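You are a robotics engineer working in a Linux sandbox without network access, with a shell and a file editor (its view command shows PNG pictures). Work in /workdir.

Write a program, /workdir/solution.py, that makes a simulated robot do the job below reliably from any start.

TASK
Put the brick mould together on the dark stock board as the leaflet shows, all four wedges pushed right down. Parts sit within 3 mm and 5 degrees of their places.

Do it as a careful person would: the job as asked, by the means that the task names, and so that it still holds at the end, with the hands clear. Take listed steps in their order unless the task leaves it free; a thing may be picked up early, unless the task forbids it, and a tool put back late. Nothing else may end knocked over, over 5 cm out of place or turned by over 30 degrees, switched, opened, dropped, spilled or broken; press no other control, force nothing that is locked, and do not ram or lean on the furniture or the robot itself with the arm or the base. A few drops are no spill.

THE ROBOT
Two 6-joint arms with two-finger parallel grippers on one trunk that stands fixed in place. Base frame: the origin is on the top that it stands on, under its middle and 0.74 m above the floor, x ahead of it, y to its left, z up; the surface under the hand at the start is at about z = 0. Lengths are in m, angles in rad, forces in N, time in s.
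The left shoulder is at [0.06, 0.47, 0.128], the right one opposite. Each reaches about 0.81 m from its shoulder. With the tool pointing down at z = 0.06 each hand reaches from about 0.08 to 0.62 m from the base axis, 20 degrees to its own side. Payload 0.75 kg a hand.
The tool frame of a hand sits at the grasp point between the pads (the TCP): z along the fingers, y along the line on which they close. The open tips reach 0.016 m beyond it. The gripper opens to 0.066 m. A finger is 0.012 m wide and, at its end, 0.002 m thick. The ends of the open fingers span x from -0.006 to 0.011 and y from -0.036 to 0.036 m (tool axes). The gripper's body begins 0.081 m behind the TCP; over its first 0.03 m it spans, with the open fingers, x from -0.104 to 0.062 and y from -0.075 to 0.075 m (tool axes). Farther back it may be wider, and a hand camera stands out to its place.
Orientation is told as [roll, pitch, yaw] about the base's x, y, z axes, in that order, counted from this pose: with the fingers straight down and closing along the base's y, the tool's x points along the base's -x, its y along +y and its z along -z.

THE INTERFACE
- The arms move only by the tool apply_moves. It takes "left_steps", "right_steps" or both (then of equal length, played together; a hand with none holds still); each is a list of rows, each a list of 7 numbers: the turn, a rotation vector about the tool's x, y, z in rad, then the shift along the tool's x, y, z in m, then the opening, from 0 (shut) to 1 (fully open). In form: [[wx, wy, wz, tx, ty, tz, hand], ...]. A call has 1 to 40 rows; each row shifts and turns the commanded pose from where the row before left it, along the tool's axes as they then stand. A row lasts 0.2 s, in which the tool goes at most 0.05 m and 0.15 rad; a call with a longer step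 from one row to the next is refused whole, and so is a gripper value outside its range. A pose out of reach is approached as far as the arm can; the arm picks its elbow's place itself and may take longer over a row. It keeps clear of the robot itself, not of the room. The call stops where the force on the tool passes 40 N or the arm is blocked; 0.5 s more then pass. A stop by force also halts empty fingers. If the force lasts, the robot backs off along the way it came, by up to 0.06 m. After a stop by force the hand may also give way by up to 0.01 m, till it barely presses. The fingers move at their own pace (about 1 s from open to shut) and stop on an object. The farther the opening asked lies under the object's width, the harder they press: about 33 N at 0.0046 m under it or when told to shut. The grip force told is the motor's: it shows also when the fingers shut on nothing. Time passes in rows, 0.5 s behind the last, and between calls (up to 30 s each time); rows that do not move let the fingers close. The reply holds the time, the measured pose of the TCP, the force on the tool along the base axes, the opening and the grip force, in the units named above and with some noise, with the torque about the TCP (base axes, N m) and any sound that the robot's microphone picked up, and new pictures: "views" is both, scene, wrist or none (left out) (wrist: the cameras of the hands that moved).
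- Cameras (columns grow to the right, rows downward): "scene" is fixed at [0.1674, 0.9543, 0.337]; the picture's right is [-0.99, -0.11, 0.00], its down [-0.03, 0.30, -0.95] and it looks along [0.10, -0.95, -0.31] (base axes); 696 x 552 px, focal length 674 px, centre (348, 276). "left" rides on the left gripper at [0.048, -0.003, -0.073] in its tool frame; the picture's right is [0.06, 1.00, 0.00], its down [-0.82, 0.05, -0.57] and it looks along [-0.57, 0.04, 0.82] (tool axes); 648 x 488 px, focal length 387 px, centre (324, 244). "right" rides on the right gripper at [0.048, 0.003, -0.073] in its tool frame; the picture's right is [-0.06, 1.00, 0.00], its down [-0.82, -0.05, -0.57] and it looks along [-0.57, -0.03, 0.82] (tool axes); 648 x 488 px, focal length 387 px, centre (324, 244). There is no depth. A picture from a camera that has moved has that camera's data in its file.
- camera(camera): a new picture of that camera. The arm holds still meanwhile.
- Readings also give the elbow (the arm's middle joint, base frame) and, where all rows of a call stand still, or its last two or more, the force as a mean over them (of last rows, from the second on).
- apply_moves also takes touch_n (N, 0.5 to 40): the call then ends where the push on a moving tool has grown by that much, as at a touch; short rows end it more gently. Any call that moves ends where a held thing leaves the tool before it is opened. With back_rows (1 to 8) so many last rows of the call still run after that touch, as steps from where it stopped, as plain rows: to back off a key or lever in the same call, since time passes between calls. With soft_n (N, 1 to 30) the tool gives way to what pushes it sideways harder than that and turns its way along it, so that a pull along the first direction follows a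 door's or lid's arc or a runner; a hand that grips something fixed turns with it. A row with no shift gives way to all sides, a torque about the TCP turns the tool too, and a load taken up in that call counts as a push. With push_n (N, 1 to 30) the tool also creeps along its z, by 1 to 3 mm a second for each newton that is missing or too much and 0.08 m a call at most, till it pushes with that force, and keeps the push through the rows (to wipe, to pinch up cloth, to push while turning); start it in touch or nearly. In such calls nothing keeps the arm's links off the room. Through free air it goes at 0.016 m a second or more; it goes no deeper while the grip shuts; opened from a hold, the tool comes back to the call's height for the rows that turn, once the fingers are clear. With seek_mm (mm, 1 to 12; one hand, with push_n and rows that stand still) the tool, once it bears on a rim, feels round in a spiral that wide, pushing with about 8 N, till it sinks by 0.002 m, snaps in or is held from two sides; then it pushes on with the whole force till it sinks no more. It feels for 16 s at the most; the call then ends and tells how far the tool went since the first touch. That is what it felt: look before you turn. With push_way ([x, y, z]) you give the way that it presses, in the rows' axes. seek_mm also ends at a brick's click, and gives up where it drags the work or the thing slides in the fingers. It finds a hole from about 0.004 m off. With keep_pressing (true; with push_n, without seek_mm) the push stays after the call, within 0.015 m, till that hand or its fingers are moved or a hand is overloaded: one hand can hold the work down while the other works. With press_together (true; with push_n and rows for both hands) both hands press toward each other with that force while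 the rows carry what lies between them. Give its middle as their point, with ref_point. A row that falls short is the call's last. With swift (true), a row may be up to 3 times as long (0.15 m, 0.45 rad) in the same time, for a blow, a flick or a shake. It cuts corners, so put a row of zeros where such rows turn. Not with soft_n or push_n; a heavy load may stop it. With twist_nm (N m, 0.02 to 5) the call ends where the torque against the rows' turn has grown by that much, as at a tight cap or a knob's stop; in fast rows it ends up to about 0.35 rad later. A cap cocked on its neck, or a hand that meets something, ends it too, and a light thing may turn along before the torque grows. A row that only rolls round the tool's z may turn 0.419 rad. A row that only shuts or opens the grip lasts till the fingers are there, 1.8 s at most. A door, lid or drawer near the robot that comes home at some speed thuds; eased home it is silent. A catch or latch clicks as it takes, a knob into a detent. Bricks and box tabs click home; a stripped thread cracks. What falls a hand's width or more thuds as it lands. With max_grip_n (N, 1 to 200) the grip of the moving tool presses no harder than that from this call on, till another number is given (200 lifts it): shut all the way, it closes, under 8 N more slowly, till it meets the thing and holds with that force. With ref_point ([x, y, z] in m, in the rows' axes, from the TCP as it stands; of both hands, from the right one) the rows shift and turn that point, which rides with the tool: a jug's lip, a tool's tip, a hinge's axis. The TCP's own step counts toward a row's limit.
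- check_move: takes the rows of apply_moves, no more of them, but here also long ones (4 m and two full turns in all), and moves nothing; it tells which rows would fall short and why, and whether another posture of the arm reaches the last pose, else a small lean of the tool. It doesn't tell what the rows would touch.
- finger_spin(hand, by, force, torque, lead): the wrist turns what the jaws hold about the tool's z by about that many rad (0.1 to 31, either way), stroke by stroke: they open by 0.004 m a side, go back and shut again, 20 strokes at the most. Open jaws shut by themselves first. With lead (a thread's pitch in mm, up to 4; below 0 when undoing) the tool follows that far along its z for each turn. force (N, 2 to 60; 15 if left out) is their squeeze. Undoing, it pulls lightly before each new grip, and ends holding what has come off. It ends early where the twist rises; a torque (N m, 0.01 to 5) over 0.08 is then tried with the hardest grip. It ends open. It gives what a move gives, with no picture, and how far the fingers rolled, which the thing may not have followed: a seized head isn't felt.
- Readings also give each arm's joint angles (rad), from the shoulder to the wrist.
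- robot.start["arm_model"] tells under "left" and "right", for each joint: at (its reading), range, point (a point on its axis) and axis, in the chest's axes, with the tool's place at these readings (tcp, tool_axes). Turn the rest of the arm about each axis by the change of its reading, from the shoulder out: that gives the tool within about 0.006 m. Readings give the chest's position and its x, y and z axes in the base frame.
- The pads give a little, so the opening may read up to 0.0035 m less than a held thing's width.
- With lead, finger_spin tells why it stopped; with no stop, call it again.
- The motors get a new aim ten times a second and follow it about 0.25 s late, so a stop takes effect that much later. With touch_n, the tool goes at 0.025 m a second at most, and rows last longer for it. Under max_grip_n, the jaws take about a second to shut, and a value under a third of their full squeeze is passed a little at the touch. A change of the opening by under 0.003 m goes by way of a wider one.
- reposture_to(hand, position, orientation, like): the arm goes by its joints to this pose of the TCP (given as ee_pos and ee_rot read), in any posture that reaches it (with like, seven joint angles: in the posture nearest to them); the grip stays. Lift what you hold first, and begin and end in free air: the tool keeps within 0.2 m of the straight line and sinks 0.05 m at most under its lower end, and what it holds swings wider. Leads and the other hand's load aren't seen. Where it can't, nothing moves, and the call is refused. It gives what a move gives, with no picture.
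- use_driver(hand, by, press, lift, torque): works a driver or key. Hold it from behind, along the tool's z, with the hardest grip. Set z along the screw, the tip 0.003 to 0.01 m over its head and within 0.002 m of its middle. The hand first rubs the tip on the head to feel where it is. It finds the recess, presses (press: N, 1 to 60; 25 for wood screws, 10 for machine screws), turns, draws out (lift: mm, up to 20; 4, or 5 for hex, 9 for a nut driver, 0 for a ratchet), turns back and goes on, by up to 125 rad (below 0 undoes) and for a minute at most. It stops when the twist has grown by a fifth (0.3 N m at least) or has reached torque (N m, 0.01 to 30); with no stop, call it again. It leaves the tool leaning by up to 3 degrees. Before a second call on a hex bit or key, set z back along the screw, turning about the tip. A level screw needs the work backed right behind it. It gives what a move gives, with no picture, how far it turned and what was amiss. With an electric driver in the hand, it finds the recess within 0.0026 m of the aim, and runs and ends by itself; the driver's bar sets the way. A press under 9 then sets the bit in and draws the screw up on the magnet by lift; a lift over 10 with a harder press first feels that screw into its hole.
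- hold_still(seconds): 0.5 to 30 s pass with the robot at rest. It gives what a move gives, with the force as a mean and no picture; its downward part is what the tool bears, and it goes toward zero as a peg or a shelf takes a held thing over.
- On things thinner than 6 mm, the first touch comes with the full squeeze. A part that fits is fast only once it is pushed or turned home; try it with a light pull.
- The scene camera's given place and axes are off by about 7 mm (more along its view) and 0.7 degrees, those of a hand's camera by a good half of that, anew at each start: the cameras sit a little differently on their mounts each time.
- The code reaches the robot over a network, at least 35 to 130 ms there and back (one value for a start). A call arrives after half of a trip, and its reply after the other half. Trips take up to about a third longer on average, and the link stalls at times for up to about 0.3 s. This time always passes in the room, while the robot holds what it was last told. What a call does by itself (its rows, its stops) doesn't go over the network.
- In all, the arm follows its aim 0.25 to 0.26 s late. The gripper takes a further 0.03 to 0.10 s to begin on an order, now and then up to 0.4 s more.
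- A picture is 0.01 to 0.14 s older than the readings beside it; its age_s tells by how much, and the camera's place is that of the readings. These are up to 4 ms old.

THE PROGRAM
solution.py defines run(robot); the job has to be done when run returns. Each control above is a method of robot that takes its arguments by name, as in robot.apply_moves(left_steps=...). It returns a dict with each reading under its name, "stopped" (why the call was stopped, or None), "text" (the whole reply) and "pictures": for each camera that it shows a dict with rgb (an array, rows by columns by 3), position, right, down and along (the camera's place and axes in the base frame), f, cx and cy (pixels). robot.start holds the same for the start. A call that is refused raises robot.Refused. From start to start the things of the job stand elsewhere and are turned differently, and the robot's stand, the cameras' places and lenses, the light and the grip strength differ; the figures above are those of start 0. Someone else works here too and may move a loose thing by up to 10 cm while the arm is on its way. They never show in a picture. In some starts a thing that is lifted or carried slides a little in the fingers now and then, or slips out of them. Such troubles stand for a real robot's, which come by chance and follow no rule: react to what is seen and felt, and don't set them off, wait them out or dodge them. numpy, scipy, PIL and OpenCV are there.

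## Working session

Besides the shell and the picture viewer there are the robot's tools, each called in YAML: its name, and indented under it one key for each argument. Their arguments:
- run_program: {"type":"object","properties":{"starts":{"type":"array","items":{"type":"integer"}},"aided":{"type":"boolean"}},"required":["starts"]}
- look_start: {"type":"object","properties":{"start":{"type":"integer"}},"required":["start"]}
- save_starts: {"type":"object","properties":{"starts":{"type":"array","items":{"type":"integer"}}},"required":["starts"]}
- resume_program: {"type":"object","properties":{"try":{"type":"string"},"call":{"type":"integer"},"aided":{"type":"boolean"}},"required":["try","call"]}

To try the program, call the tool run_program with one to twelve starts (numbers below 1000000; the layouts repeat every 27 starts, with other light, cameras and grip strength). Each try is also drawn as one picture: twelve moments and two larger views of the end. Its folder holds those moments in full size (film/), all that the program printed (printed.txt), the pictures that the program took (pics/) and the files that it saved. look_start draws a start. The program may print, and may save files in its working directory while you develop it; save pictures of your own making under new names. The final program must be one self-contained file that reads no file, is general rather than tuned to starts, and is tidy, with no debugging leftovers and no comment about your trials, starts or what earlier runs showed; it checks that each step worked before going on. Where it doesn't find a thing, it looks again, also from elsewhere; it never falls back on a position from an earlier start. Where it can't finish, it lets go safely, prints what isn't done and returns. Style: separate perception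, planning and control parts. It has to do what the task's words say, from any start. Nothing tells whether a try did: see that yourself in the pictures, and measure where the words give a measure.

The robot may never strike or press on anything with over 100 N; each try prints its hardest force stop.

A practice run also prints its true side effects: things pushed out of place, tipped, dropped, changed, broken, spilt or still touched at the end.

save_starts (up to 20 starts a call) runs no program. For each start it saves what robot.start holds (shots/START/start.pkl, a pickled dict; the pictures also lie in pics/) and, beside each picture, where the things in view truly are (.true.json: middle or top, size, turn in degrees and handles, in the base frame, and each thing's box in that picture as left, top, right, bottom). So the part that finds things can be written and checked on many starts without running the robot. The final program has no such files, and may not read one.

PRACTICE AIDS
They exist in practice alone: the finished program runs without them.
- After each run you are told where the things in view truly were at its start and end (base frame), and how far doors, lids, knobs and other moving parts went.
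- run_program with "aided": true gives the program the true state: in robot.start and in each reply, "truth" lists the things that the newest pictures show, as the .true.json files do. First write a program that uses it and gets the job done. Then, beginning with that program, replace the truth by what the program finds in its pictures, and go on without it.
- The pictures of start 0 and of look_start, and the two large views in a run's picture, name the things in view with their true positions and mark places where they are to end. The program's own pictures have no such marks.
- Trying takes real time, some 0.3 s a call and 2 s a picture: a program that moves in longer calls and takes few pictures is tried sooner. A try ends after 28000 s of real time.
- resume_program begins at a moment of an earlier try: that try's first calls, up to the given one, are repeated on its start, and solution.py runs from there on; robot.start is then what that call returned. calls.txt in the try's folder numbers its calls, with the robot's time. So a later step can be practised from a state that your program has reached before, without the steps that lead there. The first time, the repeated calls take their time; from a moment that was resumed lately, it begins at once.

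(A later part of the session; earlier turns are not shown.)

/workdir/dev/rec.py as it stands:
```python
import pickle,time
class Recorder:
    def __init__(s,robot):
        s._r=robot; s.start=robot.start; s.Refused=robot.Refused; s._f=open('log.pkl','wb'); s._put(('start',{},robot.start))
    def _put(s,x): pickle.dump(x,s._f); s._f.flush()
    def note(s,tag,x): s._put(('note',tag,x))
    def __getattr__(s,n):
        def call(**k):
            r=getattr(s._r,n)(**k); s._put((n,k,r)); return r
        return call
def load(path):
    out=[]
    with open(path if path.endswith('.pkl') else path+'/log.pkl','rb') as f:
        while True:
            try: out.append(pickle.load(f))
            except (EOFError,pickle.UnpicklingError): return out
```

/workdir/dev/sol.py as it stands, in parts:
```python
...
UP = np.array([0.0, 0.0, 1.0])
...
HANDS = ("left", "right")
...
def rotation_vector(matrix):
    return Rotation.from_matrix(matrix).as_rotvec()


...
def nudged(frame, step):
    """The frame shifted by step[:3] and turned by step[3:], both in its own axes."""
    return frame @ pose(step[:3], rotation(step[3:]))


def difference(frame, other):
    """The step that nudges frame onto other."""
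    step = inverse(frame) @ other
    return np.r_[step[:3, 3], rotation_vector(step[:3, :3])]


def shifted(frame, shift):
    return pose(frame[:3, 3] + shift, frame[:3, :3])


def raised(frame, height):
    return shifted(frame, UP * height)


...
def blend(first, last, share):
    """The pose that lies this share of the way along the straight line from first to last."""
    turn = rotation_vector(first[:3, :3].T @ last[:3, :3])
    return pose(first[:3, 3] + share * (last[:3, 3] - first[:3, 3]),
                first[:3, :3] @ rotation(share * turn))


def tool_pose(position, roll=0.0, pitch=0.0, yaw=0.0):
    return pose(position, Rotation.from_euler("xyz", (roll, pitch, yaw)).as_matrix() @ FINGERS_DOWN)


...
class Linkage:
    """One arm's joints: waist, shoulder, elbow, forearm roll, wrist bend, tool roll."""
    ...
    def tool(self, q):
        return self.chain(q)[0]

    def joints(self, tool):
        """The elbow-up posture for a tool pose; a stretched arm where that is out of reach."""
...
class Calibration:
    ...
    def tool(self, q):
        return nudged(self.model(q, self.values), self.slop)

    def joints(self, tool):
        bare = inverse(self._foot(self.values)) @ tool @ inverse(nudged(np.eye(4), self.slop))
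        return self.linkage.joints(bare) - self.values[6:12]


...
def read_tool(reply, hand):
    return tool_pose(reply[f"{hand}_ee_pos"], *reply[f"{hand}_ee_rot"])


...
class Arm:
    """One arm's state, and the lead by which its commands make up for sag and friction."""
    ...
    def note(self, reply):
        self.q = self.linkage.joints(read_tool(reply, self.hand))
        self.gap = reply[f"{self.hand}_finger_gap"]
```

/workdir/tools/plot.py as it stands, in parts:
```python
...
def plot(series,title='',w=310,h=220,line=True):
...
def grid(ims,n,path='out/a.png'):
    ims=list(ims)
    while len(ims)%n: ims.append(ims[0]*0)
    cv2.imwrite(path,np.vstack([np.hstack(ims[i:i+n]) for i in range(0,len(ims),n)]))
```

View /workdir/runs/010_start20/film.png

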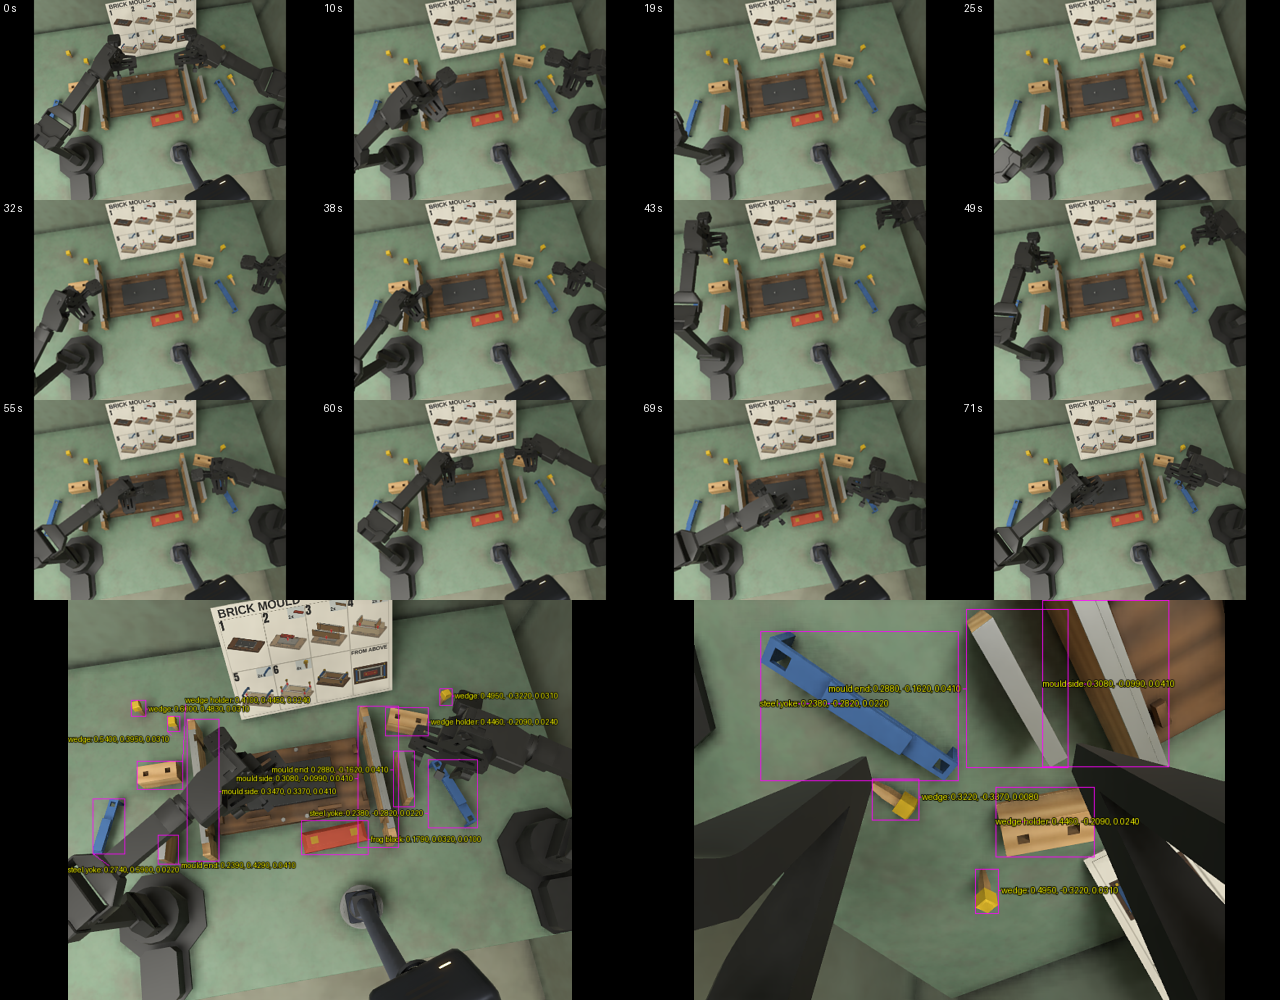

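View /workdir/out/a.png

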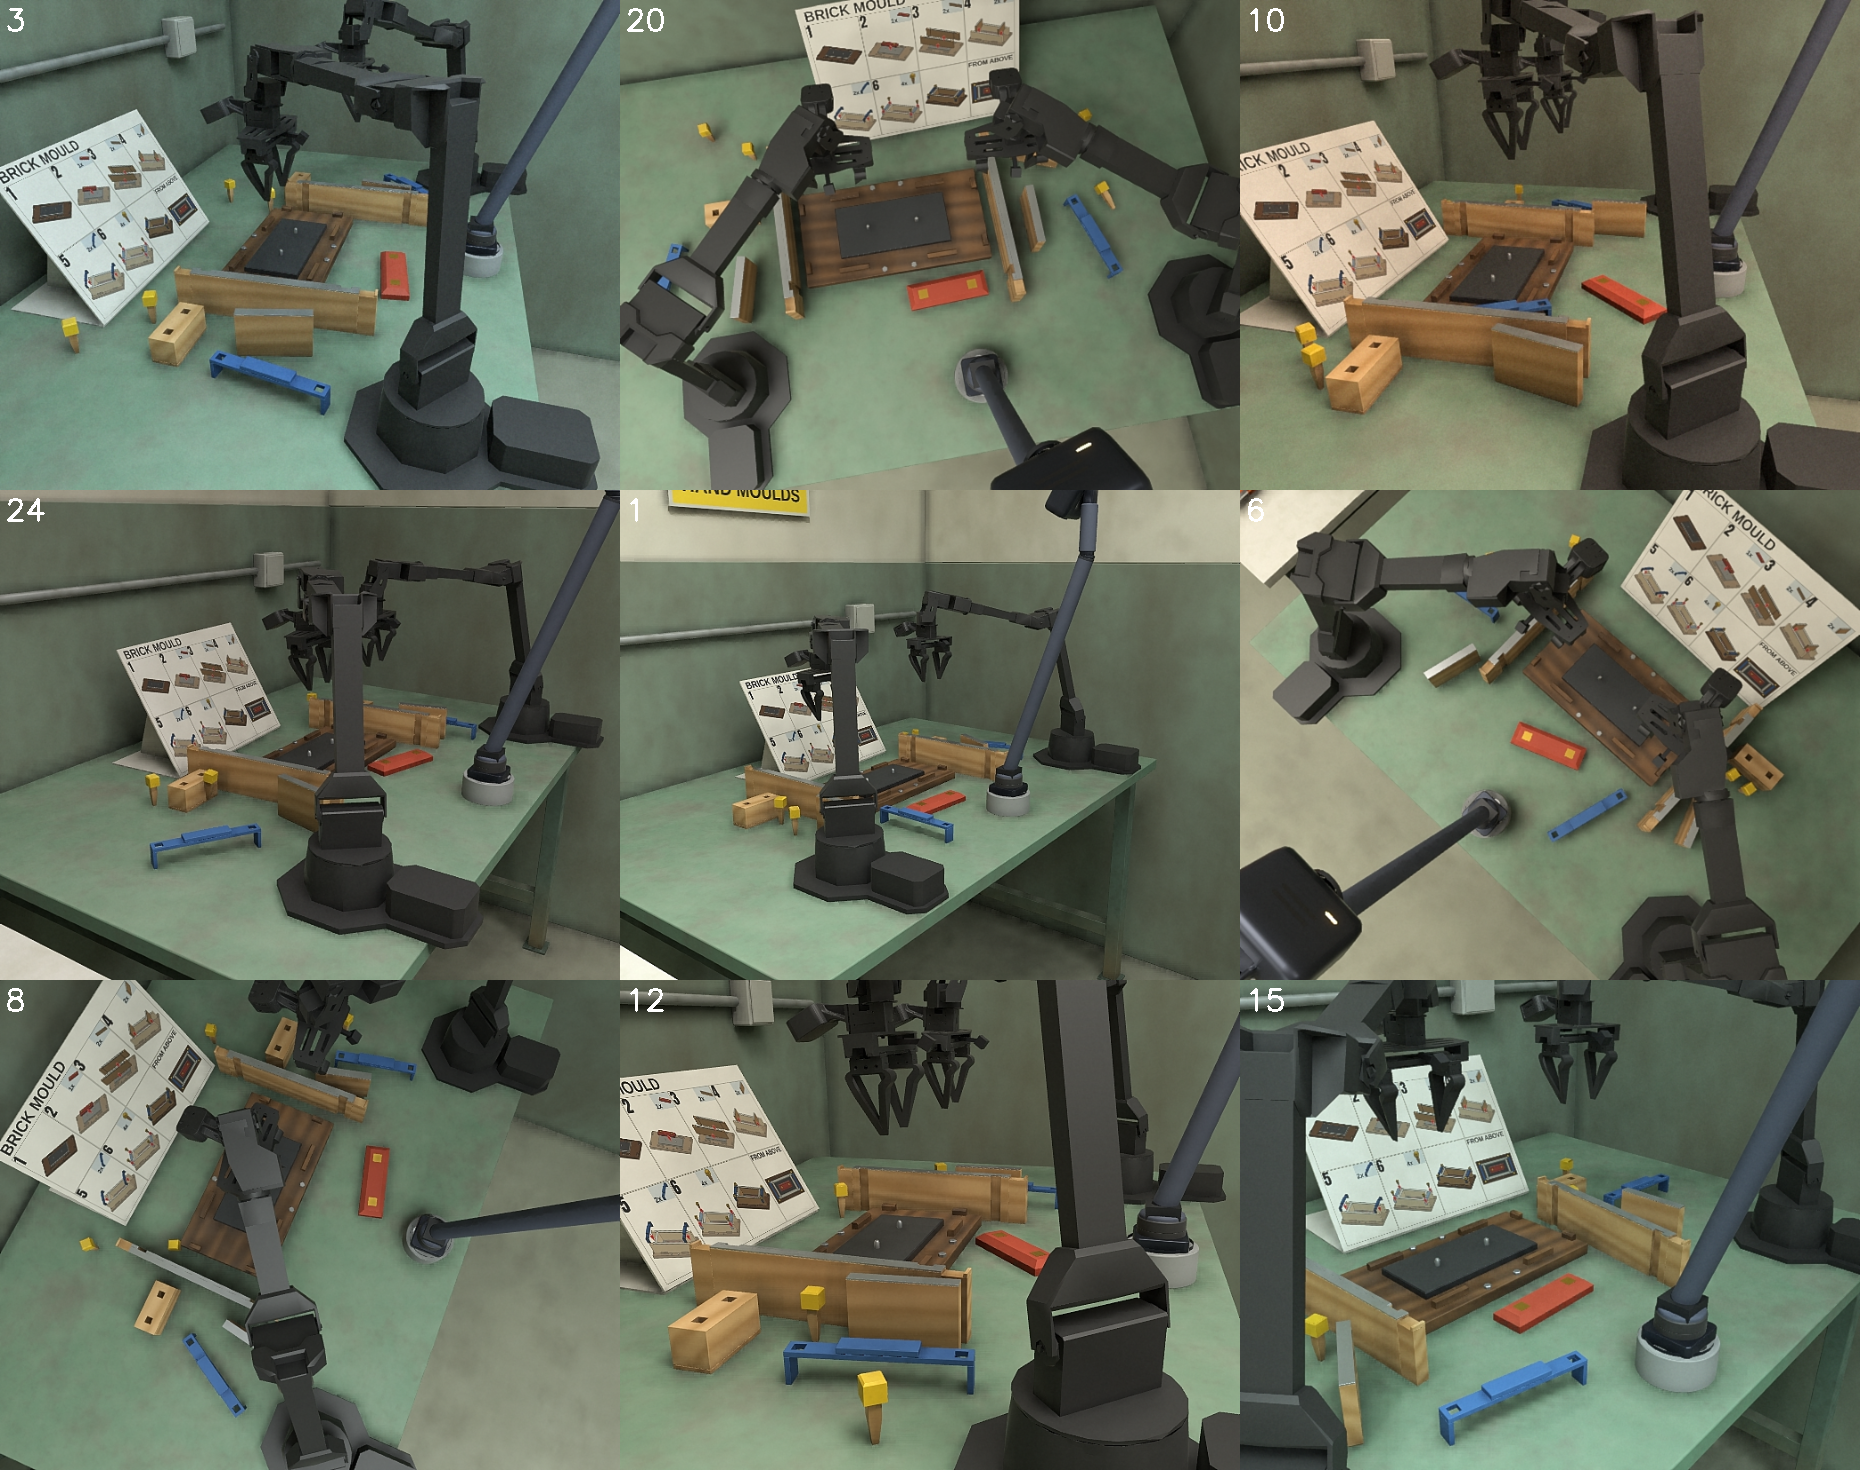

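```bash
cd /workdir && export OMP_NUM_THREADS=1 OPENBLAS_NUM_THREADS=1 && cat > tools/lagfit.py <<'EOF'
import sys; sys.path.insert(0,'dev')
from rec import *; from sol import *
np.set_printoptions(linewidth=200,suppress=True,precision=1)
def jac(L,q):
    T=L.tool(q); J=np.zeros((6,6))
    for j in range(6):
        T2=L.tool(q+np.eye(6)[j]*1e-5); J[:3,j]=(T2[:3,3]-T[:3,3])/1e-5; J[3:,j]=rotation_vector(T2[:3,:3]@T[:3,:3].T)/1e-5
    return J,T
out=[]
for s in (0,2,10,14,16,20,24,7,21,5,3,9):
  L=load(f'runs/010_start{s}'); st=L[0][2]
  for h in HANDS:
    link=Linkage(st['arm_model'][h],np.array(st['chest position'])); p0=np.array(st[h+'_ee_pos']); A=[];b=[];W=[]; tags=[]
    for n,t,x in L:
        if n=='apply_moves' and x['stopped']: break
        if n=='note' and x['hand']==h:
            q=x['q']; J,T=jac(link,q); r=T[:3,3]-p0
            G=np.eye(6); G[:3,3:]=np.cross(np.eye(3),r).T
            way=np.sign(q-x['old']); m=np.abs(q-x['old'])>.01
            g=np.zeros((6,6)); s1,s2,s3=np.sin(q[1]),np.sin(q[1]+q[2]),np.sin(q[1]+q[2]+q[4])
            g[1,0]=s1; g[1,1]=s2; g[2,2]=s2; g[[1,2,4],3]=s3; g[1,4]=1; g[2,5]=1
            A.append(np.hstack([-np.linalg.solve(J,G),np.diag(way),g[:,:4]])[m]); b.append(x['lag'][m]); W.append(np.nonzero(m)[0])
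    A=np.vstack(A); b=np.concatenate(b); W=np.concatenate(W)
    x=np.linalg.solve(A.T@A+np.eye(A.shape[1])*.01,A.T@b); r=b-A@x
    print(s,h[0],len(b),'G',x[:6]*1e3,'rot0',np.array(st[h+'_ee_rot'])*1e3,'band',x[6:12]*1e3,'g',x[12:]*1e3,'res',np.array([r[W==j].std() for j in range(6)])*1e3)
EOF
python3 tools/lagfit.py
```

```text
0 l 41 G [ -1.4   0.6  10.8 -18.1 -13.6   0.2] rot0 [10.  7.  0.] band [ 2.3 16.9  5.3  0.4  3.7  2.5] g [-14.1 -12.1  -0.2 -13.3] res [2.9 2.4 2.5 2.4 3.3 3.8]
0 r 39 G [ -0.8  -0.9   4.1  10.6 -12.8  -0.2] rot0 [-7.  7.  2.] band [ 0.8 16.9  7.5 -0.6  5.1  4.4] g [-18.3 -10.6   0.2 -14.6] res [2.4 5.2 6.6 1.7 1.8 4.3]
2 l 141 G [ -0.7   1.2  14.1 -22.6 -18.3   0.8] rot0 [12.  9.  0.] band [ 2.6 13.8  7.9  0.8  3.5  2. ] g [-17.7 -13.2  -8.7  -8.3] res [3.2 3.9 4.4 2.6 3.6 4.2]
2 r 147 G [  0.5   0.1   6.3  10.6 -19.8   1.4] rot0 [-3.  7.  1.] band [ 2.4 15.5  8.8  0.4  3.1  2. ] g [-14.2 -10.8 -14.1  -5.9] res [4.4 5.  3.3 1.9 3.8 4.9]
10 l 38 G [ -0.3   2.6   7.3 -10.9 -14.1   0. ] rot0 [11.  7.  0.] band [ 3.2 19.5  6.5  1.3  2.9  8.2] g [-47.3  -2.  -13.   18. ] res [ 3.3  6.3 11.   2.4  6.9  3.4]
10 r 40 G [-2.6 -2.1  4.8 11.5 -5.3 -0.9] rot0 [-7.  5.  2.] band [ 4.1 14.9  4.5  0.6  4.7  5. ] g [-13.3 -19.3  13.3 -18.7] res [3.4 4.4 6.  4.8 5.1 3. ]
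14 l 141 G [ -0.4   0.1  11.5 -21.5 -16.3  -0.6] rot0 [11.  7.  0.] band [ 3.1 14.7  4.7  0.6  2.2  4.9] g [-11.  -13.6  -7.7  -5. ] res [4.1 3.8 5.4 2.3 4.2 4.2]
14 r 136 G [ -0.2   1.    7.9  12.1 -17.9   0.6] rot0 [-3.  9.  2.] band [ 3.3 13.9  8.8  0.1  5.4  3.4] g [ -9.2 -12.4  -9.4  -9.5] res [3.3 4.7 8.5 3.7 6.5 4.7]
16 l 141 G [  0.4   0.5   5.7  -0.5 -18.8   1.1] rot0 [2. 9. 0.] band [ 3.5 15.6  7.5  1.2  3.   1.8] g [-24.  -13.5  -8.3  -2.8] res [4.  3.2 4.3 2.4 3.4 4.1]
16 r 124 G [ -1.3  -1.4   4.8  11.1 -13.6  -1.5] rot0 [-5.  7.  0.] band [ 3.1 14.4  5.3  4.2  3.2  2.8] g [-22.8 -12.4  -6.3  -5.6] res [3.3 2.7 3.4 2.6 3.8 3.7]
20 l 40 G [ -0.9   1.1   7.1 -12.5 -14.8  -1.4] rot0 [ 9. 10.  0.] band [ 1.1 14.3  8.2  1.7  2.4  4.6] g [-18.  -15.4  -0.6  -4. ] res [1.8 3.4 4.7 2.3 4.  3.7]
20 r 36 G [ -0.3   0.6  12.6  26.  -17.7   2. ] rot0 [-11.   7.   2.] band [ 4.5 11.   8.2 -0.9  4.2  4. ] g [-12.3 -12.7  -5.6 -21.7] res [3.9 2.7 3.6 5.7 3.7 3.7]
24 l 39 G [  1.    0.6  10.  -16.8 -16.7   2.8] rot0 [10.  7.  0.] band [ 3.  14.3  9.8 -0.2  2.   1.8] g [-19.4 -13.1 -12.3   3.3] res [2.  2.2 5.7 2.3 3.6 3.4]
24 r 36 G [ -0.2  -0.    9.1  21.1 -11.4  -1.5] rot0 [-9.  5.  0.] band [ 3.8 13.8  5.7 -0.1  4.8  3.2] g [-26.9 -10.2  -2.5 -12.9] res [2.2 3.7 1.7 0.  2.6 2.8]
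7 l 146 G [  0.4  -0.5   3.7   0.4 -13.1   2.2] rot0 [ 2.  9. -2.] band [ 2.5 16.1  6.5  1.3  3.4  2.7] g [-24.8  -7.5  -9.4  -0. ] res [5.  4.7 8.2 2.  5.8 4.4]
7 r 146 G [ -0.5  -0.6   5.6   1.2 -18.9   0.5] rot0 [-2. 12. -2.] band [ 0.9 14.   7.3  0.6  3.4  1.7] g [-19.7 -16.3  -2.4  -5.9] res [3.5 4.6 6.  2.2 3.4 4.2]
21 l 133 G [  0.5  -0.3   5.    0.4 -17.   -1.5] rot0 [2. 9. 0.] band [ 2.4 16.1  7.7  1.1  2.7  3.9] g [-18.3 -11.6  -6.4  -2.4] res [2.  3.4 4.4 1.2 3.6 2.5]
21 r 134 G [  0.7   0.7   5.4   1.2 -18.8   2.1] rot0 [ 2. 11.  0.] band [ 2.6 13.8  8.5 -0.2  3.4  2.1] g [-15.3 -13.   -7.7  -5.7] res [1.5 2.9 3.2 1.8 2.7 3.4]
5 l 41 G [ -1.5   0.8  10.5 -20.1 -11.6  -0.2] rot0 [14.  8. -2.] band [ 1.9 18.3 14.   1.7  4.5  4.6] g [-16.6 -10.   -5.7 -11.8] res [2.5 3.6 5.3 2.6 5.9 2.5]
5 r 37 G [ -1.8  -1.3   6.1  12.6 -12.8   1. ] rot0 [-5.  5.  2.] band [ 1.4 17.6  9.4  1.4  5.2  4.2] g [-29.2 -10.5  -1.4  -9.2] res [2.3 2.2 2.7 1.3 2.3 2.2]
3 l 35 G [  1.7   1.5   7.2  -8.9 -19.5  -0.6] rot0 [ 7.  9. -1.] band [ 1.9 15.9  8.1 -1.   5.7  4.5] g [-27.1  -9.5  -8.6  -2.2] res [0.6 3.2 5.7 0.  4.2 2.5]
3 r 38 G [-1.  -3.9  6.1 12.8 -6.8 -3.7] rot0 [-10.   5.   2.] band [ 4.4 16.1  0.3  4.3  2.6  4.5] g [-25.7 -15.1   2.4  -4.7] res [2.6 3.7 4.8 3.4 2.7 2.7]
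9 l 146 G [ -1.3   0.6  11.2 -21.8 -12.9  -0.2] rot0 [12.  7. -2.] band [ 1.6 16.5  8.1  0.4  2.   2.5] g [-21.  -13.2  -7.1  -2.2] res [3.2 4.6 6.  1.6 3.5 4.2]
9 r 134 G [ -0.8  -0.4   5.6  11.7 -13.3   1.1] rot0 [-9.  9.  2.] band [ 3.6 15.6  6.9  3.5  3.1  4.9] g [-16.7  -9.3  -7.2   5.1] res [4.5 5.  6.  2.6 6.2 4.6]
```

```bash
cd /workdir && export OMP_NUM_THREADS=1 OPENBLAS_NUM_THREADS=1 && python3 - <<'EOF'
import sys; sys.path.insert(0,'dev')
from rec import *; from sol import *
np.set_printoptions(linewidth=200,suppress=True,precision=1)
E=[]
for s in (2,14,16,7,21,9):
  L=load(f'runs/010_start{s}'); st=L[0][2]
  for h in HANDS:
    link=Linkage(st['arm_model'][h],np.array(st['chest position']))
    N=[x for n,t,x in L if n=='note' and t=='servo' and x['hand']==h]
    E.append([np.r_[link.tool(x['q'])[:3,3]-link.tool(x['goal'])[:3,3],x['q']-x['goal']]*1e3 for x in N])
    if s==14 and h=='left':
        for x in N[:18]: print(((x['goal']-x['old'])*1e3),(x['q']-x['old'])*1e3,x['lag']*1e3)
E=np.array(E).reshape(-1,3,3,9)
print(np.sqrt((E**2).mean(0)))
EOF
```

```text
[-1501.5  -590.    796.2    -8.5  -451.9 -1003.3] [-1506.4  -622.    796.2    -2.3  -460.5 -1003.7] [ -6.9 -10.8   3.2   8.5   3.5 -10.4]
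[ 4.8 32.  -0.  -6.1  8.6  0.5] [ 3.9 40.8  3.4 -2.7  8.1  1.3] [-1.  16.4 -0.3  5.1 14.1 -5.3]
[ 0.9 -8.8 -3.4 -3.4  0.5 -0.9] [  3.3 -21.3  -3.8  -2.8   5.4  -3.6] [ -3.4  -7.1 -13.9   4.5   9.3  -8.6]
[  -2.5   33.7  118.7   -0.6 -144.3    2.5] [   2.1   45.6  119.6   -4.3 -153.3    7.8] [-13.   16.9  -0.9   8.2   8.2  -7.9]
[ -4.6 -12.   -1.    3.7   9.   -5.3] [ -3.5 -22.8  -3.6   6.1  15.7  -2.7] [-14.   -8.3 -12.2   9.8  11.5 -16.5]
[-1.1 10.8  2.6 -2.4 -6.7 -2.6] [  3.2  23.2   1.2  -6.6 -10.2   4.4] [-18.3  15.4   3.1  10.    4.9 -23.6]
[ -7.9  -7.7  31.8   4.2 -31.7 -10.7] [-10.8 -19.7  32.2   4.5 -31.2 -11.7] [-15.4  -8.6   2.7  13.7   4.4 -22.6]
[ 2.9 12.1 -0.4 -0.3 -0.5  1. ] [-0.2 22.6  0.7  6.4 -3.  -5.6] [ -7.2  16.8 -12.4   7.1   7.  -10. ]
[  3.1 -10.6  -1.1  -6.6   2.5   6.6] [ -0.3 -24.5  -0.7  -9.7   9.7   2.8] [ -6.9  -5.2 -11.7   6.2   9.8  -6.1]
[ 334.1  566.2 -750.9    3.   191.  -665.5] [ 324.4  582.3 -750.3   -6.1  195.8 -666. ] [ -0.7  14.6 -11.8  15.3   5.  -11.7]
[  9.7 -16.2  -0.6   9.1  -4.8   0.4] [ 13.6 -12.9  -5.2  12.2  -7.8   2.3] [ -4.6 -24.6  -7.2  16.2  -2.   -7.6]
[-3.9 -3.2  4.6 -3.1  3.  -1.9] [-2.7 -8.6 14.4 -4.   2.5 -2.6] [-10.8 -19.3  -2.9  13.1   8.6 -12.8]
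[  -1.    22.7  101.     0.9 -127.5    1. ] [  -1.6   27.7   91.8    0.5 -121.5    2.4] [-10.2  11.7   6.2  17.6  -7.5  -8.2]
[ 0.6 -5.   9.1  0.5 -6.1 -1.4] [  2.2 -11.   22.3   0.9 -15.2   0.1] [ -6.8 -18.2  -7.   16.6   1.6 -15.8]
[ -1.6   6.  -13.2  -0.5   9.1  -1.5] [ -6.6   7.6 -20.3  -0.9  16.7  -6.5] [ -6.8  16.2 -13.9  13.6   4.1  -9.3]
[  5.1   3.8  33.7   0.5 -39.5   5. ] [  5.9   2.2  36.2   0.6 -45.5   3.8] [-2.6 17.8 -2.4 16.9  0.1 -2.1]
[-0.9  1.6 -2.5 -0.2  6.   1.2] [ 1.1  1.6 -4.5 -1.3 12.9  6.4] [ -9.6  17.8 -14.4  18.2   3.2  -7.3]
[-2.   0.   2.   1.1 -6.9 -5.2] [ -3.8   1.4   5.2   2.3 -16.4  -3.2] [ -7.8  16.4  -3.5  17.1   2.6 -15.3]
[[[ 1.9  1.8  5.   8.6 16.4  8.2 13.1  7.1 11.3]
  [ 1.   0.8  2.2  2.9  7.   4.6  3.2  4.7  4.8]
  [ 1.   0.8  1.9  2.6  6.2  4.6  2.5  4.1  3.6]]

 [[ 1.4  1.1  2.2  4.   8.2  6.6  2.4  6.2  4.1]
  [ 1.   0.9  1.8  3.   6.9  3.9  2.3  5.2  5. ]
  [ 1.1  0.9  1.9  2.7  6.7  2.9  2.5  5.3  3.6]]

 [[ 1.   0.9  1.7  2.7  5.7  4.2  2.6  4.6  3.9]
  [ 0.7  0.7  1.9  2.2  6.7  3.6  2.3  5.2  3.7]
  [ 0.9  0.7  1.8  2.   6.5  3.5  2.5  5.7  3.7]]]
```

```bash
cd /workdir && export OMP_NUM_THREADS=1 OPENBLAS_NUM_THREADS=1 && python3 - <<'EOF'
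import sys; sys.path.insert(0,'dev')
from rec import *; from sol import *
np.set_printoptions(linewidth=200,suppress=True,precision=1)
L=[x for x in load('runs/010_start14') if x[0]!='note']; st=L[0][2]; h='left'
link=Linkage(st['arm_model'][h],np.array(st['chest position']))
J=lambda r:np.array(r[h+'_joint angles'])[[0,1,3,4,5,6]]*1e3
for i in (4,7,10):
    for k in (1,2): print(round(L[i+k][2]['t']-L[i][2]['t'],2),(link.joints(read_tool(L[i+k][2],h))-link.joints(read_tool(L[i][2],h)))*1e3,J(L[i+k][2])-J(L[i][2]))
for i in range(26,36):
    rows=np.array(L[i][1]['left_steps']); T0=read_tool(L[i-1][2],h); 
    print(i,len(rows),round(L[i][2]['t']-L[i-1][2]['t'],2),'cmd',rows[:,[3,4,5,0,1,2]].sum(0)*1e3,'got',difference(T0,read_tool(L[i][2],h))*1e3,J(L[i][2])-J(L[i-1][2]))
print(L[30][2]['text'][:900])
EOF
tail -42 runs/008_start4/printed.txt | cut -c1-150
```

```text
[0, 0, -0.001] [-1.3 -0.7  4.4] [-1.3 -0.7  6.4] [-11.  -5.   2.]
[0, 0, -0.001] [-1.1 -0.7  3.5] [-1.1 -0.7  6.5] [-12.  -7.   2.]
[0, 0, -0.001] [-0.6 -1.1  2.5] [-0.6 -1.1  6.5] [-12.  -7.   2.]
[0, 0, -0.001] [-0.6 -1.1  1.5] [-0.6 -1.1  6.5] [-12.  -7.   2.]
[0, 0, -0.001] [-0.6 -0.9  0.7] [-0.6 -0.9  6.7] [-12.  -7.   2.]
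[0, 0, -0.0001] [-0.7 -0.9  0.4] [-0.7 -0.9  6.5] [-12.  -7.   2.]
[0, 0, -0.0001] [-0.7 -0.8  0.2] [-0.7 -0.8  6.4] [-11.  -5.   2.]
[0, 0, -0.0001] [-0.7 -0.8 -0.1] [-0.7 -0.8  6.2] [-11.  -5.   2.]
[0, 0, -0.0001] [-0.8 -0.7 -0.3] [-0.8 -0.7  6.1] [-11.  -5.   2.]
[0, 0, -0.0001] [-0.8 -0.7 -0.5] [-0.8 -0.7  6. ] [-11.  -5.   2.]
[0, 0, -0.0001] [-0.7 -0.6 -0.7] [-0.7 -0.6  5.9] [-10.  -5.   2.]
[0, 0, -0.0001] [-0.4 -0.9 -0.9] [-0.4 -0.9  5.8] [-12.  -7.   3.]
[0, 0, -0.0001] [-0.4 -0.8 -1.2] [-0.4 -0.8  5.6] [-11.  -6.   3.]
[0, 0, -0.0001] [-0.5 -0.8 -1.5] [-0.5 -0.8  5.4] [-11.  -6.   3.]
[0, 0, -0.0001] [-0.6 -0.7 -1.7] [-0.6 -0.7  5.3] [-11.  -6.   3.]
[0.0003, 0.0003, 0] [-0.6 -0.6 -1.8] [-0.9 -0.9  5.2] [-8. -5.  3.]
[0.0003, 0.0003, 0] [-0.6 -0.6 -2. ] [-1.2 -1.2  5. ] [-8. -5.  3.]
[0.0003, 0.0003, 0] [ 0.2  0.6 -2. ] [-0.7 -0.3  5. ] [-8. -5.  3.]
[0.0003, 0.0003, 0] [ 0.2  0.7 -2.2] [-1.  -0.5  4.8] [-8. -5.  3.]
[0.0003, 0.0003, 0] [ 0.4  1.  -2.4] [-1.1 -0.5  4.6] [-8. -5.  3.]
[0.0003, 0.0003, 0] [ 0.4  1.  -2.5] [-1.4 -0.8  4.5] [-8. -5.  3.]
[0.0003, 0.0003, 0] [ 0.5  0.9 -2.5] [-1.6 -1.2  4.5] [-8. -4.  3.]
[0.0003, 0.0003, 0] [ 0.7  1.1 -2.6] [-1.7 -1.3  4.4] [-8. -4.  3.]
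[0.0003, 0.0003, 0] [ 0.9  1.4 -2.8] [-1.8 -1.3  4.2] [-8. -4.  3.]
[0.0003, 0.0003, 0] [ 0.9  1.9 -2.9] [-2.1 -1.1  4.1] [-8. -4.  3.]
[0, 0, 0] [ 1.1  2.1 -3. ] [-1.9 -0.9  4. ] [-8. -4.  3.]
[0, 0, 0] [ 1.2  2.2 -3.1] [-1.8 -0.8  3.9] [-8. -4.  3.]
[0, 0, 0] [ 1.2  2.2 -3.1] [-1.8 -0.8  3.9] [-8. -4.  3.]
[0, 0, -0.004] [ 2.1  1.7 -4.6] [-0.9 -1.3  6.4] [-12.  -7.   3.]
[0, 0, -0.004] [ 2.4  1.5 -7.6] [-0.6 -1.5  7.4] [-13.  -9.   3.]
[0, 0, -0.004] [  2.1   1.9 -11.6] [-0.9 -1.1  7.4] [-12.  -7.   2.]
[0, 0, -0.004] [  2.3   1.7 -15.2] [-0.7 -1.3  7.8] [-13.  -9.   3.]
[0, 0, -0.004] [  2.5   1.7 -19.3] [-0.5 -1.3  7.7] [-13.  -9.   3.]
[0, 0, -0.004] [  3.2   1.4 -23.2] [ 0.2 -1.6  7.8] [-12.  -7.   2.]
0.03 [ 1.4  2.8 -8.7] [-1.6 -0.2 -7.7] [ 6. 15.  1.]
-0.03 [  2.4   2.4 -25.2] [-0.6 -0.6  5.8] [-9. -6.  2.]
0.03 [ 1.1  3.4 -8.5] [-1.9  0.4 -7.5] [ 8. 15.  3.]
-0.03 [  3.6   1.8 -23.6] [ 0.6 -1.2  7.4] [-12.  -7.   3.]
0.03 [ 1.3  3.2 -9. ] [-1.7  0.2 -8. ] [ 9. 16.  2.]
-0.03 [  3.2   1.9 -24.9] [ 0.2 -1.1  6.1] [-10.  -8.   3.]
0.03 [ 1.9  3.  -8. ] [-1.1  0.  -7. ] [ 6. 15.  2.]
-0.03 [  3.4   2.1 -24.8] [ 0.4 -0.9  6.2] [-10.  -7.   3.]Traceback (most recent call last):
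  File "<stdin>", line 8, in <module>
KeyError: 't'
```

```bash
cd /workdir && export OMP_NUM_THREADS=1 OPENBLAS_NUM_THREADS=1 && python3 - <<'EOF'
import sys; sys.path.insert(0,'dev')
from rec import *; from sol import *
np.set_printoptions(linewidth=200,suppress=True,precision=1)
L=[x for x in load('runs/010_start14') if x[0]!='note']; st=L[0][2]; h='left'
print(L[2][2].keys(),L[2][2]['text'][:300])
link=Linkage(st['arm_model'][h],np.array(st['chest position']))
J=lambda r:np.array(r[h+'_joint angles'])[[0,1,3,4,5,6]]*1e3
for i in range(26,38):
    rows=np.array(L[i][1]['left_steps']); T0=read_tool(L[i-1][2],h); 
    print(i,len(rows),round(L[i][2]['t']-L[i-1][2]['t'],2),'cmd',rows[:,[3,4,5,0,1,2]].sum(0)*1e3,'got',difference(T0,read_tool(L[i][2],h))*1e3,J(L[i][2])-J(L[i-1][2]))
print(L[30][2]['text'][:400])
EOF
```

```text
dict_keys(['stopped', 'text', 'taken', 'truth', 'pictures']) taken
26 2 1.1 cmd [-0.8  1.2 15.2 42.3 75.9 -2.9] got [-0.5  0.5 10.2 25.  46.  -2.5] [-3. 41.  1.  2.  9.  0.]
27 2 1.1 cmd [  0.5  -0.6 -15.2 -23.1 -57.3  -8.3] got [  1.9  -0.7  -5.9  -6.  -19.   -7. ] [ -5. -22.  -3.   3.   5.   2.]
28 3 1.3 cmd [-4.5 -0.3 55.3 21.  43.2 16.9] got [-4.6  1.7 45.9  9.   9.   5. ] [   0.   47.  120.    3. -153.   -7.]
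29 2 1.0 cmd [  2.4  -0.6 -15.2 -25.6 -36.6  -5.9] got [  3.   -1.1  -6.2 -10.   -7.    2. ] [  1. -25.  -3.  -5.  15.   1.]
30 2 1.1 cmd [-1.5 -1.2 15.5 25.2 39.8 -2.1] got [-2.7  0.6  5.6 12.  10.  -0. ] [ 0. 25.  2.  5. -8. -1.]
31 2 1.1 cmd [  3.2  -1.6  -0.4 -25.3 -36.4  -1.3] got [  1.9  -2.6   5.  -12.  -15.    0. ] [  9. -21.  31.  -3. -34.  10.]
32 2 1.0 cmd [-4.2  3.7  6.7 14.  30.2 -0.5] got [-0.5  1.5  5.3  3.  21.  -3.9] [ 2. 23.  2. -7. -3.  4.]
33 2 1.1 cmd [  3.1  -3.5 -10.5  -4.8 -35.2   4. ] got [  1.5  -2.8  -5.7   2.  -18.    1. ] [ -2. -23.  -2.  10.  12.  -2.]
34 12 3.1 cmd [ -160.7   128.    -36.8    19.8    41.1 -1002.5] got [ -88.2  180.2  -39.8   11.6   25.5 -990.1] [-325.  581. -750.    6.  196.  665.]
35 2 1.1 cmd [  0.3   6.9 -21.1   3.  -68.6  -3.6] got [ -3.2   7.3  -6.8  -5.9 -28.  -11. ] [-12. -14.  -4. -12.  -9.   0.]
36 2 1.0 cmd [ 7.8 -3.3  4.1  0.4 29.2  1.2] got [ 4.5 -0.9  0.9  2.   9.   0. ] [ 2. -7. 12.  3.  3.  2.]
37 3 1.3 cmd [-8.  -2.2 53.6 -9.8 20.3 10.7] got [-5.1 -1.7 38.5 -0.  -2.   4. ] [   2.   28.   93.    2. -122.   -4.]
t: 39.0
left_ee_pos: [0.2532, 0.3502, 0.1676]
left_ee_rot: [-0.007, 0.005, -1.002]
left_ft_force: [-1.2, 0.9, 2.7]
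left_moment: [0.07, 0.15, 0.02]
left_finger_gap: 0.066
left_grip_force: 0.1
left_joint angles: [0.553, -0.41, 0.0, 2.182, 0.003, 1.381, -0.45]
left_elbow: [0.0051, 0.5038, 0.4272]
right_ee_pos: [0.2502, -0.3501, 0.1688]
right_ee_rot: [0.0, 0.005, 1.002]
right_ft_force: [-0.1, 1.0, 2.7
```

```bash
cd /workdir && export OMP_NUM_THREADS=1 OPENBLAS_NUM_THREADS=1 && cat > tools/lag2.py <<'EOF'
import sys; sys.path.insert(0,'dev'); sys.path.insert(0,'tools')
from rec import *; from sol import *; from plot import *
np.set_printoptions(linewidth=200,suppress=True,precision=2)
DA=[];DQ=[];C=[];Q=[]
for s in (2,14,16,7,21,9):
  L=load(f'runs/010_start{s}'); st=L[0][2]
  for h in HANDS:
    link=Linkage(st['arm_model'][h],np.array(st['chest position']))
    N=[x for n,t,x in L if n=='note' and t=='servo' and x['hand']==h]
    for a,b in zip(N,N[1:]):
        dq=b['q']-a['q']; da=dq+b['lag']-a['lag']
        if np.abs(dq).max()<.06: DA.append(da); DQ.append(dq)
DA=np.array(DA)*1e3;DQ=np.array(DQ)*1e3
X=np.linalg.lstsq(DA,DQ,rcond=None)[0]; print(X.T); R=DQ-DA@X; print(R.std(0)); print(np.corrcoef(R.T))
ims=[plot([(DA[:,j],DQ[:,j])],f'joint {j}',w=500,h=380,line=False) for j in range(6)]
grid(ims,3)
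EOF
python3 tools/lag2.py
```

```text
[[ 0.6  -0.01 -0.02  0.03 -0.01  0.05]
 [ 0.18  0.32 -0.01  0.08 -0.04 -0.12]
 [ 0.14  0.02  0.54  0.11 -0.03  0.07]
 [ 0.    0.   -0.    0.73 -0.02 -0.04]
 [-0.01 -0.03 -0.12 -0.08  0.68 -0.08]
 [ 0.07 -0.01 -0.02  0.    0.01  0.7 ]]
[2.99 7.52 6.27 2.68 4.64 4.34]
[[ 1.   -0.08 -0.   -0.48  0.01  0.5 ]
 [-0.08  1.   -0.25 -0.01  0.18 -0.06]
 [-0.   -0.25  1.   -0.01 -0.67 -0.  ]
 [-0.48 -0.01 -0.01  1.    0.04 -0.39]
 [ 0.01  0.18 -0.67  0.04  1.   -0.07]
 [ 0.5  -0.06 -0.   -0.39 -0.07  1.  ]]
```

View /workdir/out/a.png

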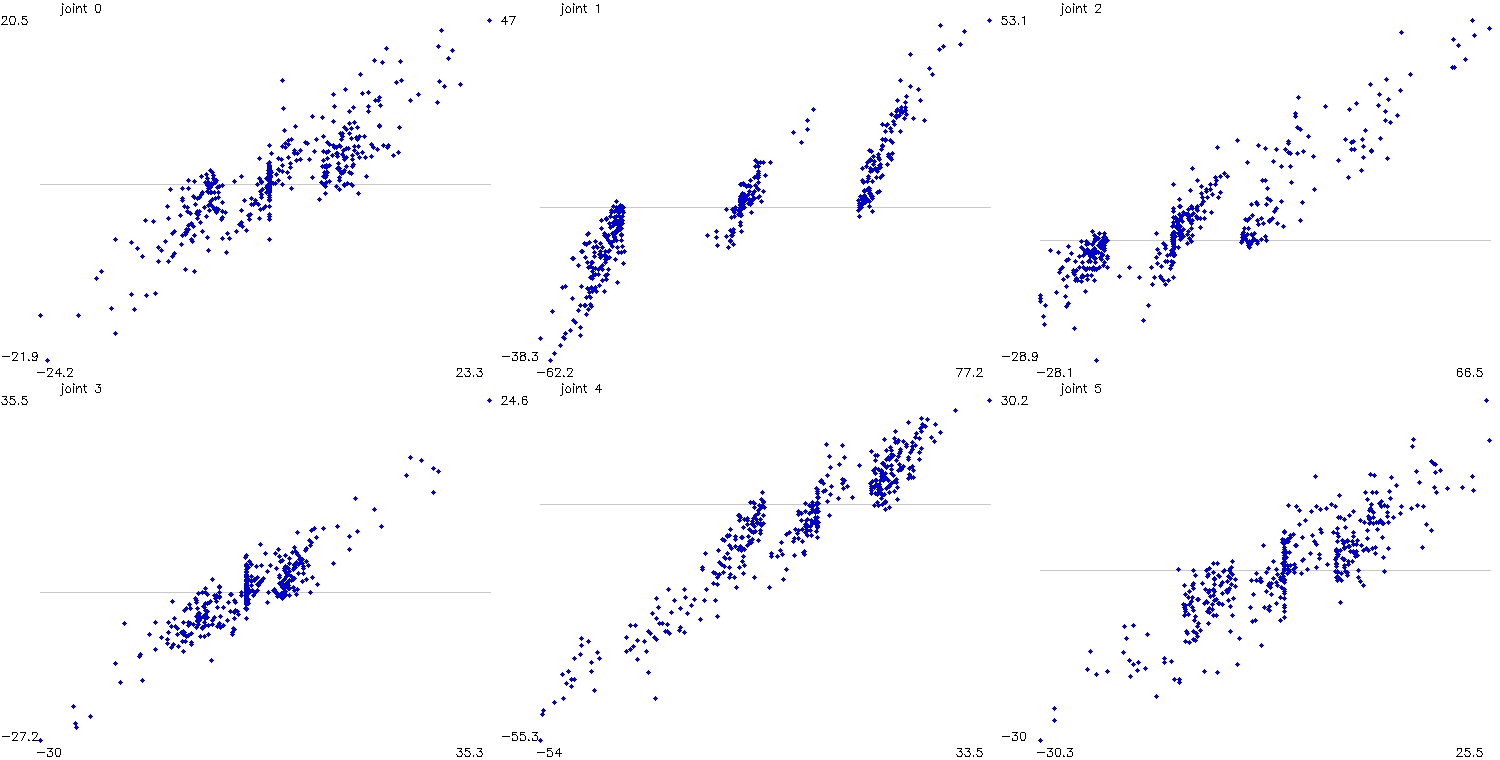

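```bash
cd /workdir && cat > solution.py <<'EOF'
import sys; sys.path.insert(0,'/workdir/dev')
from sol import *
from rec import Recorder
def run(robot):
    robot=Recorder(robot); arms=[Arm(h,robot.start) for h in HANDS]
    def send(paths,still=0):
        rows={}
        for a,P in paths.items():
            R=[]
            for T in P:
                d=difference(a.aim,T); R.append([*map(float,d[3:]),*map(float,d[:3]),1.]); a.aim=T
            rows[a.hand+'_steps']=R+[[0.]*6+[1.]]*still
        r=robot.apply_moves(**rows)
        for a in arms: a.note(r)
    def line(G,n,still=0): send({a:[blend(a.aim,G[a],(k+1)/n) for k in range(n)] for a in arms},still)
    S=dict(zip(arms,(1,-1)))
    home={a:tool_pose((.38,s*.2,.19),yaw=-s*.5) for a,s in S.items()}
    line(home,14,2)
    for n,still in ((1,0),(1,4),(4,0),(16,0)):
        for k in range(6):
            line({a:shifted(home[a],np.array([-.004,.005*s,.03])) for a,s in S.items()},3)
            line(home,n,still)
            for a in arms: robot.note(f'A{n}_{still}',dict(hand=a.hand,T=a.linkage.tool(a.q),goal=home[a]))
    rng=np.random.default_rng(0); band0=np.array([2.5,13,6,1,3,3])*1e-3
    for rep in range(4):
      for name,frac,gain,drop,nr in (('plain',0,1,.001,1),('half',.6,1,.001,1),('soft',.6,.7,.001,2),('none',0,1,0,1)):
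        P={a:tool_pose((.3+.04*rep,s*(.15+.03*rep),.19),yaw=-s*.5*rep) for a,s in S.items()}
        line({a:raised(P[a],.04) for a in arms},10); line(P,5)
        G={a:nudged(a.linkage.tool(a.q),rng.normal(size=6)*[.002,.002,0,.006,.006,.006]) for a in arms}
        way={a:np.array([0,1.,0,0,0,0]) for a in arms}
        for it in range(5):
            paths={}
            for a in arms:
                now=a.linkage.tool(a.q); G[a]=shifted(G[a],UP*(now[2,3]-drop-G[a][2,3]))
                dq=(a.linkage.joints(G[a])-a.q)*gain; w=np.where(np.abs(dq)>1.5e-3,np.sign(dq),way[a]); w[1]=1
                aim=a.linkage.joints(a.aim)+dq+frac*band0*(w-way[a]); way[a]=w
                paths[a]=[blend(a.aim,a.linkage.tool(aim),(k+1)/nr) for k in range(nr)]
            send(paths)
            for a in arms: robot.note('B'+name,dict(hand=a.hand,T=a.linkage.tool(a.q),goal=G[a],it=it))
EOF
cat > tools/lag3.py <<'EOF'
import sys,glob; sys.path.insert(0,'dev')
from rec import *; from sol import *
np.set_printoptions(linewidth=200,suppress=True,precision=2)
Ls=[[(t,x) for n,t,x in load(d) if n=='note'] for d in sorted(glob.glob(sys.argv[1]))]
for tag in dict.fromkeys(t for t,x in Ls[0]):
    if tag[0]=='A':
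        E=[np.array([difference(x['goal'],x['T']) for t,x in L if t==tag and x['hand']==h])*1e3 for L in Ls for h in HANDS]
        print(tag,'mean',np.mean([e.mean(0) for e in E],0),'std',np.sqrt(np.mean([e.var(0,ddof=1) for e in E],0)),'diff',np.sqrt(np.mean([np.diff(e,axis=0)**2/2 for e in E],(0,1))))
    else:
        for it in range(8):
            E=np.array([difference(x['goal'],x['T']) for L in Ls for t,x in L if t==tag and x['it']==it])*1e3
            if len(E): print(tag,it,np.sqrt((E**2).mean(0)))
EOF
```

```text
(no output)
```

run_program:
  starts: [12,15]
  aided: true

```text
start 12: the program ran to its end; ended at 210 s after 161 calls; force stops 0; side effects: none; picture: runs/011_start12/film.png
truly, at the start (base frame, m): frog block middle [0.195, -0.03, 0.01], turned -47.0 degrees; mould side middle [0.379, 0.248, 0.041], turned -2.0 degrees; mould end middle [0.266, 0.294, 0.041], turned -85.0 degrees; steel yoke middle [0.267, 0.368, 0.022], turned -81.0 degrees; wedge middle [0.238, 0.459, 0.031], turned -55.0 degrees; wedge middle [0.368, 0.299, 0.031], turned -177.0 degrees; mould side middle [0.385, -0.212, 0.041], turned 178.0 degrees; mould end middle [0.29, -0.271, 0.041], turned -92.0 degrees; steel yoke middle [0.255, -0.323, 0.022], turned 85.0 degrees; wedge middle [0.534, -0.161, 0.031], turned -54.0 degrees; wedge middle [0.407, -0.372, 0.031], turned 31.0 degrees; wedge holder middle [0.46, -0.305, 0.024], turned -90.0 degrees; wedge holder middle [0.46, 0.345, 0.024], turned -90.0 degrees; leaflet middle [0.699, 0.015, 0.133], turned -93.0 degrees
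truly, at the end (base frame, m): frog block middle [0.195, -0.03, 0.01], turned -47.0 degrees; mould side middle [0.379, 0.248, 0.041], turned -2.0 degrees; mould end middle [0.266, 0.294, 0.041], turned -85.0 degrees; steel yoke middle [0.267, 0.368, 0.022], turned -81.0 degrees; wedge middle [0.238, 0.459, 0.031], turned -55.0 degrees; wedge middle [0.368, 0.299, 0.031], turned -177.0 degrees; mould side middle [0.385, -0.212, 0.041], turned 178.0 degrees; mould end middle [0.29, -0.271, 0.041], turned -92.0 degrees; steel yoke middle [0.255, -0.323, 0.022], turned 85.0 degrees; wedge middle [0.534, -0.161, 0.031], turned -54.0 degrees; wedge middle [0.407, -0.372, 0.031], turned 31.0 degrees; wedge holder middle [0.46, -0.305, 0.024], turned -90.0 degrees; wedge holder middle [0.46, 0.345, 0.024], turned -90.0 degrees; leaflet middle [0.699, 0.015, 0.133], turned -93.0 degrees

start 15: the program ran to its end; ended at 217 s after 161 calls; force stops 0; side effects: none; picture: runs/011_start15/film.png
truly, at the start (base frame, m): frog block middle [0.218, 0.003, 0.01], turned -89.0 degrees; mould side middle [0.377, 0.243, 0.041], turned 3.0 degrees; mould end middle [0.219, 0.319, 0.041], turned -119.0 degrees; steel yoke middle [0.089, 0.189, 0.022], turned -12.0 degrees; wedge middle [0.344, 0.351, 0.031], turned 21.0 degrees; wedge middle [0.331, 0.295, 0.031], turned 16.0 degrees; mould side middle [0.272, -0.201, 0.041], turned 171.0 degrees; mould end middle [0.237, -0.288, 0.041], turned -91.0 degrees; steel yoke middle [0.36, -0.422, 0.022], turned 177.0 degrees; wedge middle [0.517, -0.384, 0.031], turned -170.0 degrees; wedge holder middle [0.46, -0.305, 0.024], turned -90.0 degrees; wedge holder middle [0.46, 0.345, 0.024], turned -90.0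 degrees; leaflet middle [0.655, -0.097, 0.133], turned -93.0 degrees
truly, at the end (base frame, m): frog block middle [0.218, 0.003, 0.01], turned -89.0 degrees; mould side middle [0.377, 0.243, 0.041], turned 3.0 degrees; mould end middle [0.219, 0.319, 0.041], turned -119.0 degrees; steel yoke middle [0.089, 0.189, 0.022], turned -12.0 degrees; wedge middle [0.344, 0.351, 0.031], turned 21.0 degrees; wedge middle [0.331, 0.295, 0.031], turned 16.0 degrees; mould side middle [0.272, -0.201, 0.041], turned 171.0 degrees; mould end middle [0.237, -0.288, 0.041], turned -91.0 degrees; steel yoke middle [0.36, -0.422, 0.022], turned 177.0 degrees; wedge middle [0.517, -0.384, 0.031], turned -170.0 degrees; wedge holder middle [0.46, -0.305, 0.024], turned -90.0 degrees; wedge holder middle [0.46, 0.345, 0.024], turned -90.0 degrees; leaflet middle [0.655, -0.097, 0.133], turned -93.0 degrees
```

```bash
cd /workdir && python3 tools/lag3.py 'runs/011_*'
```

```text
A1_0 mean [ 0.23  0.01 -4.82  0.75 -4.29  0.42] std [0.5  0.39 1.05 0.91 2.66 0.58] diff [0.45 0.26 1.01 0.85 2.24 0.39]
A1_4 mean [ 0.61 -0.2  -4.23  0.67 -5.66  0.13] std [0.39 0.22 1.02 0.77 1.64 0.64] diff [0.35 0.21 0.95 0.67 1.65 0.67]
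A4_0 mean [ 1.11  0.01 -4.8   0.5  -6.33  0.42] std [0.28 0.21 0.88 0.66 1.77 0.55] diff [0.27 0.15 0.71 0.61 1.61 0.45]
A16_0 mean [ -0.19   0.05  -5.71   0.63 -12.42  -0.12] std [0.81 1.56 0.7  0.69 1.16 0.82] diff [0.42 0.61 0.52 0.63 0.81 0.55]
Bplain 0 [0.81 0.66 2.88 3.77 4.32 3.63]
Bplain 1 [0.35 0.65 2.13 3.92 5.33 2.3 ]
Bplain 2 [0.54 0.64 1.24 3.89 3.88 2.7 ]
Bplain 3 [0.59 0.62 0.9  4.5  3.25 2.6 ]
Bplain 4 [0.63 0.55 1.47 3.08 3.62 2.39]
Bhalf 0 [1.14 1.14 2.98 7.12 4.73 3.  ]
Bhalf 1 [0.67 0.65 2.04 5.17 4.48 2.8 ]
Bhalf 2 [0.61 0.67 1.29 3.09 4.49 2.66]
Bhalf 3 [0.64 0.39 1.54 3.07 3.15 2.16]
Bhalf 4 [0.64 0.6  1.16 3.3  2.51 2.8 ]
Bsoft 0 [0.94 1.21 2.25 4.67 4.32 4.06]
Bsoft 1 [0.62 0.66 1.22 4.49 4.   2.03]
Bsoft 2 [0.67 0.59 1.15 3.42 3.52 2.28]
Bsoft 3 [0.51 0.52 1.19 2.49 2.68 2.36]
Bsoft 4 [0.58 0.34 0.92 2.75 2.7  2.56]
Bnone 0 [1.44 1.19 1.34 4.93 6.2  3.79]
Bnone 1 [1.03 0.53 2.66 4.12 3.84 3.37]
Bnone 2 [0.75 0.45 1.56 3.5  3.14 2.78]
Bnone 3 [0.46 0.65 0.76 3.45 3.24 3.13]
Bnone 4 [0.61 0.5  1.01 2.25 2.47 2.81]
```

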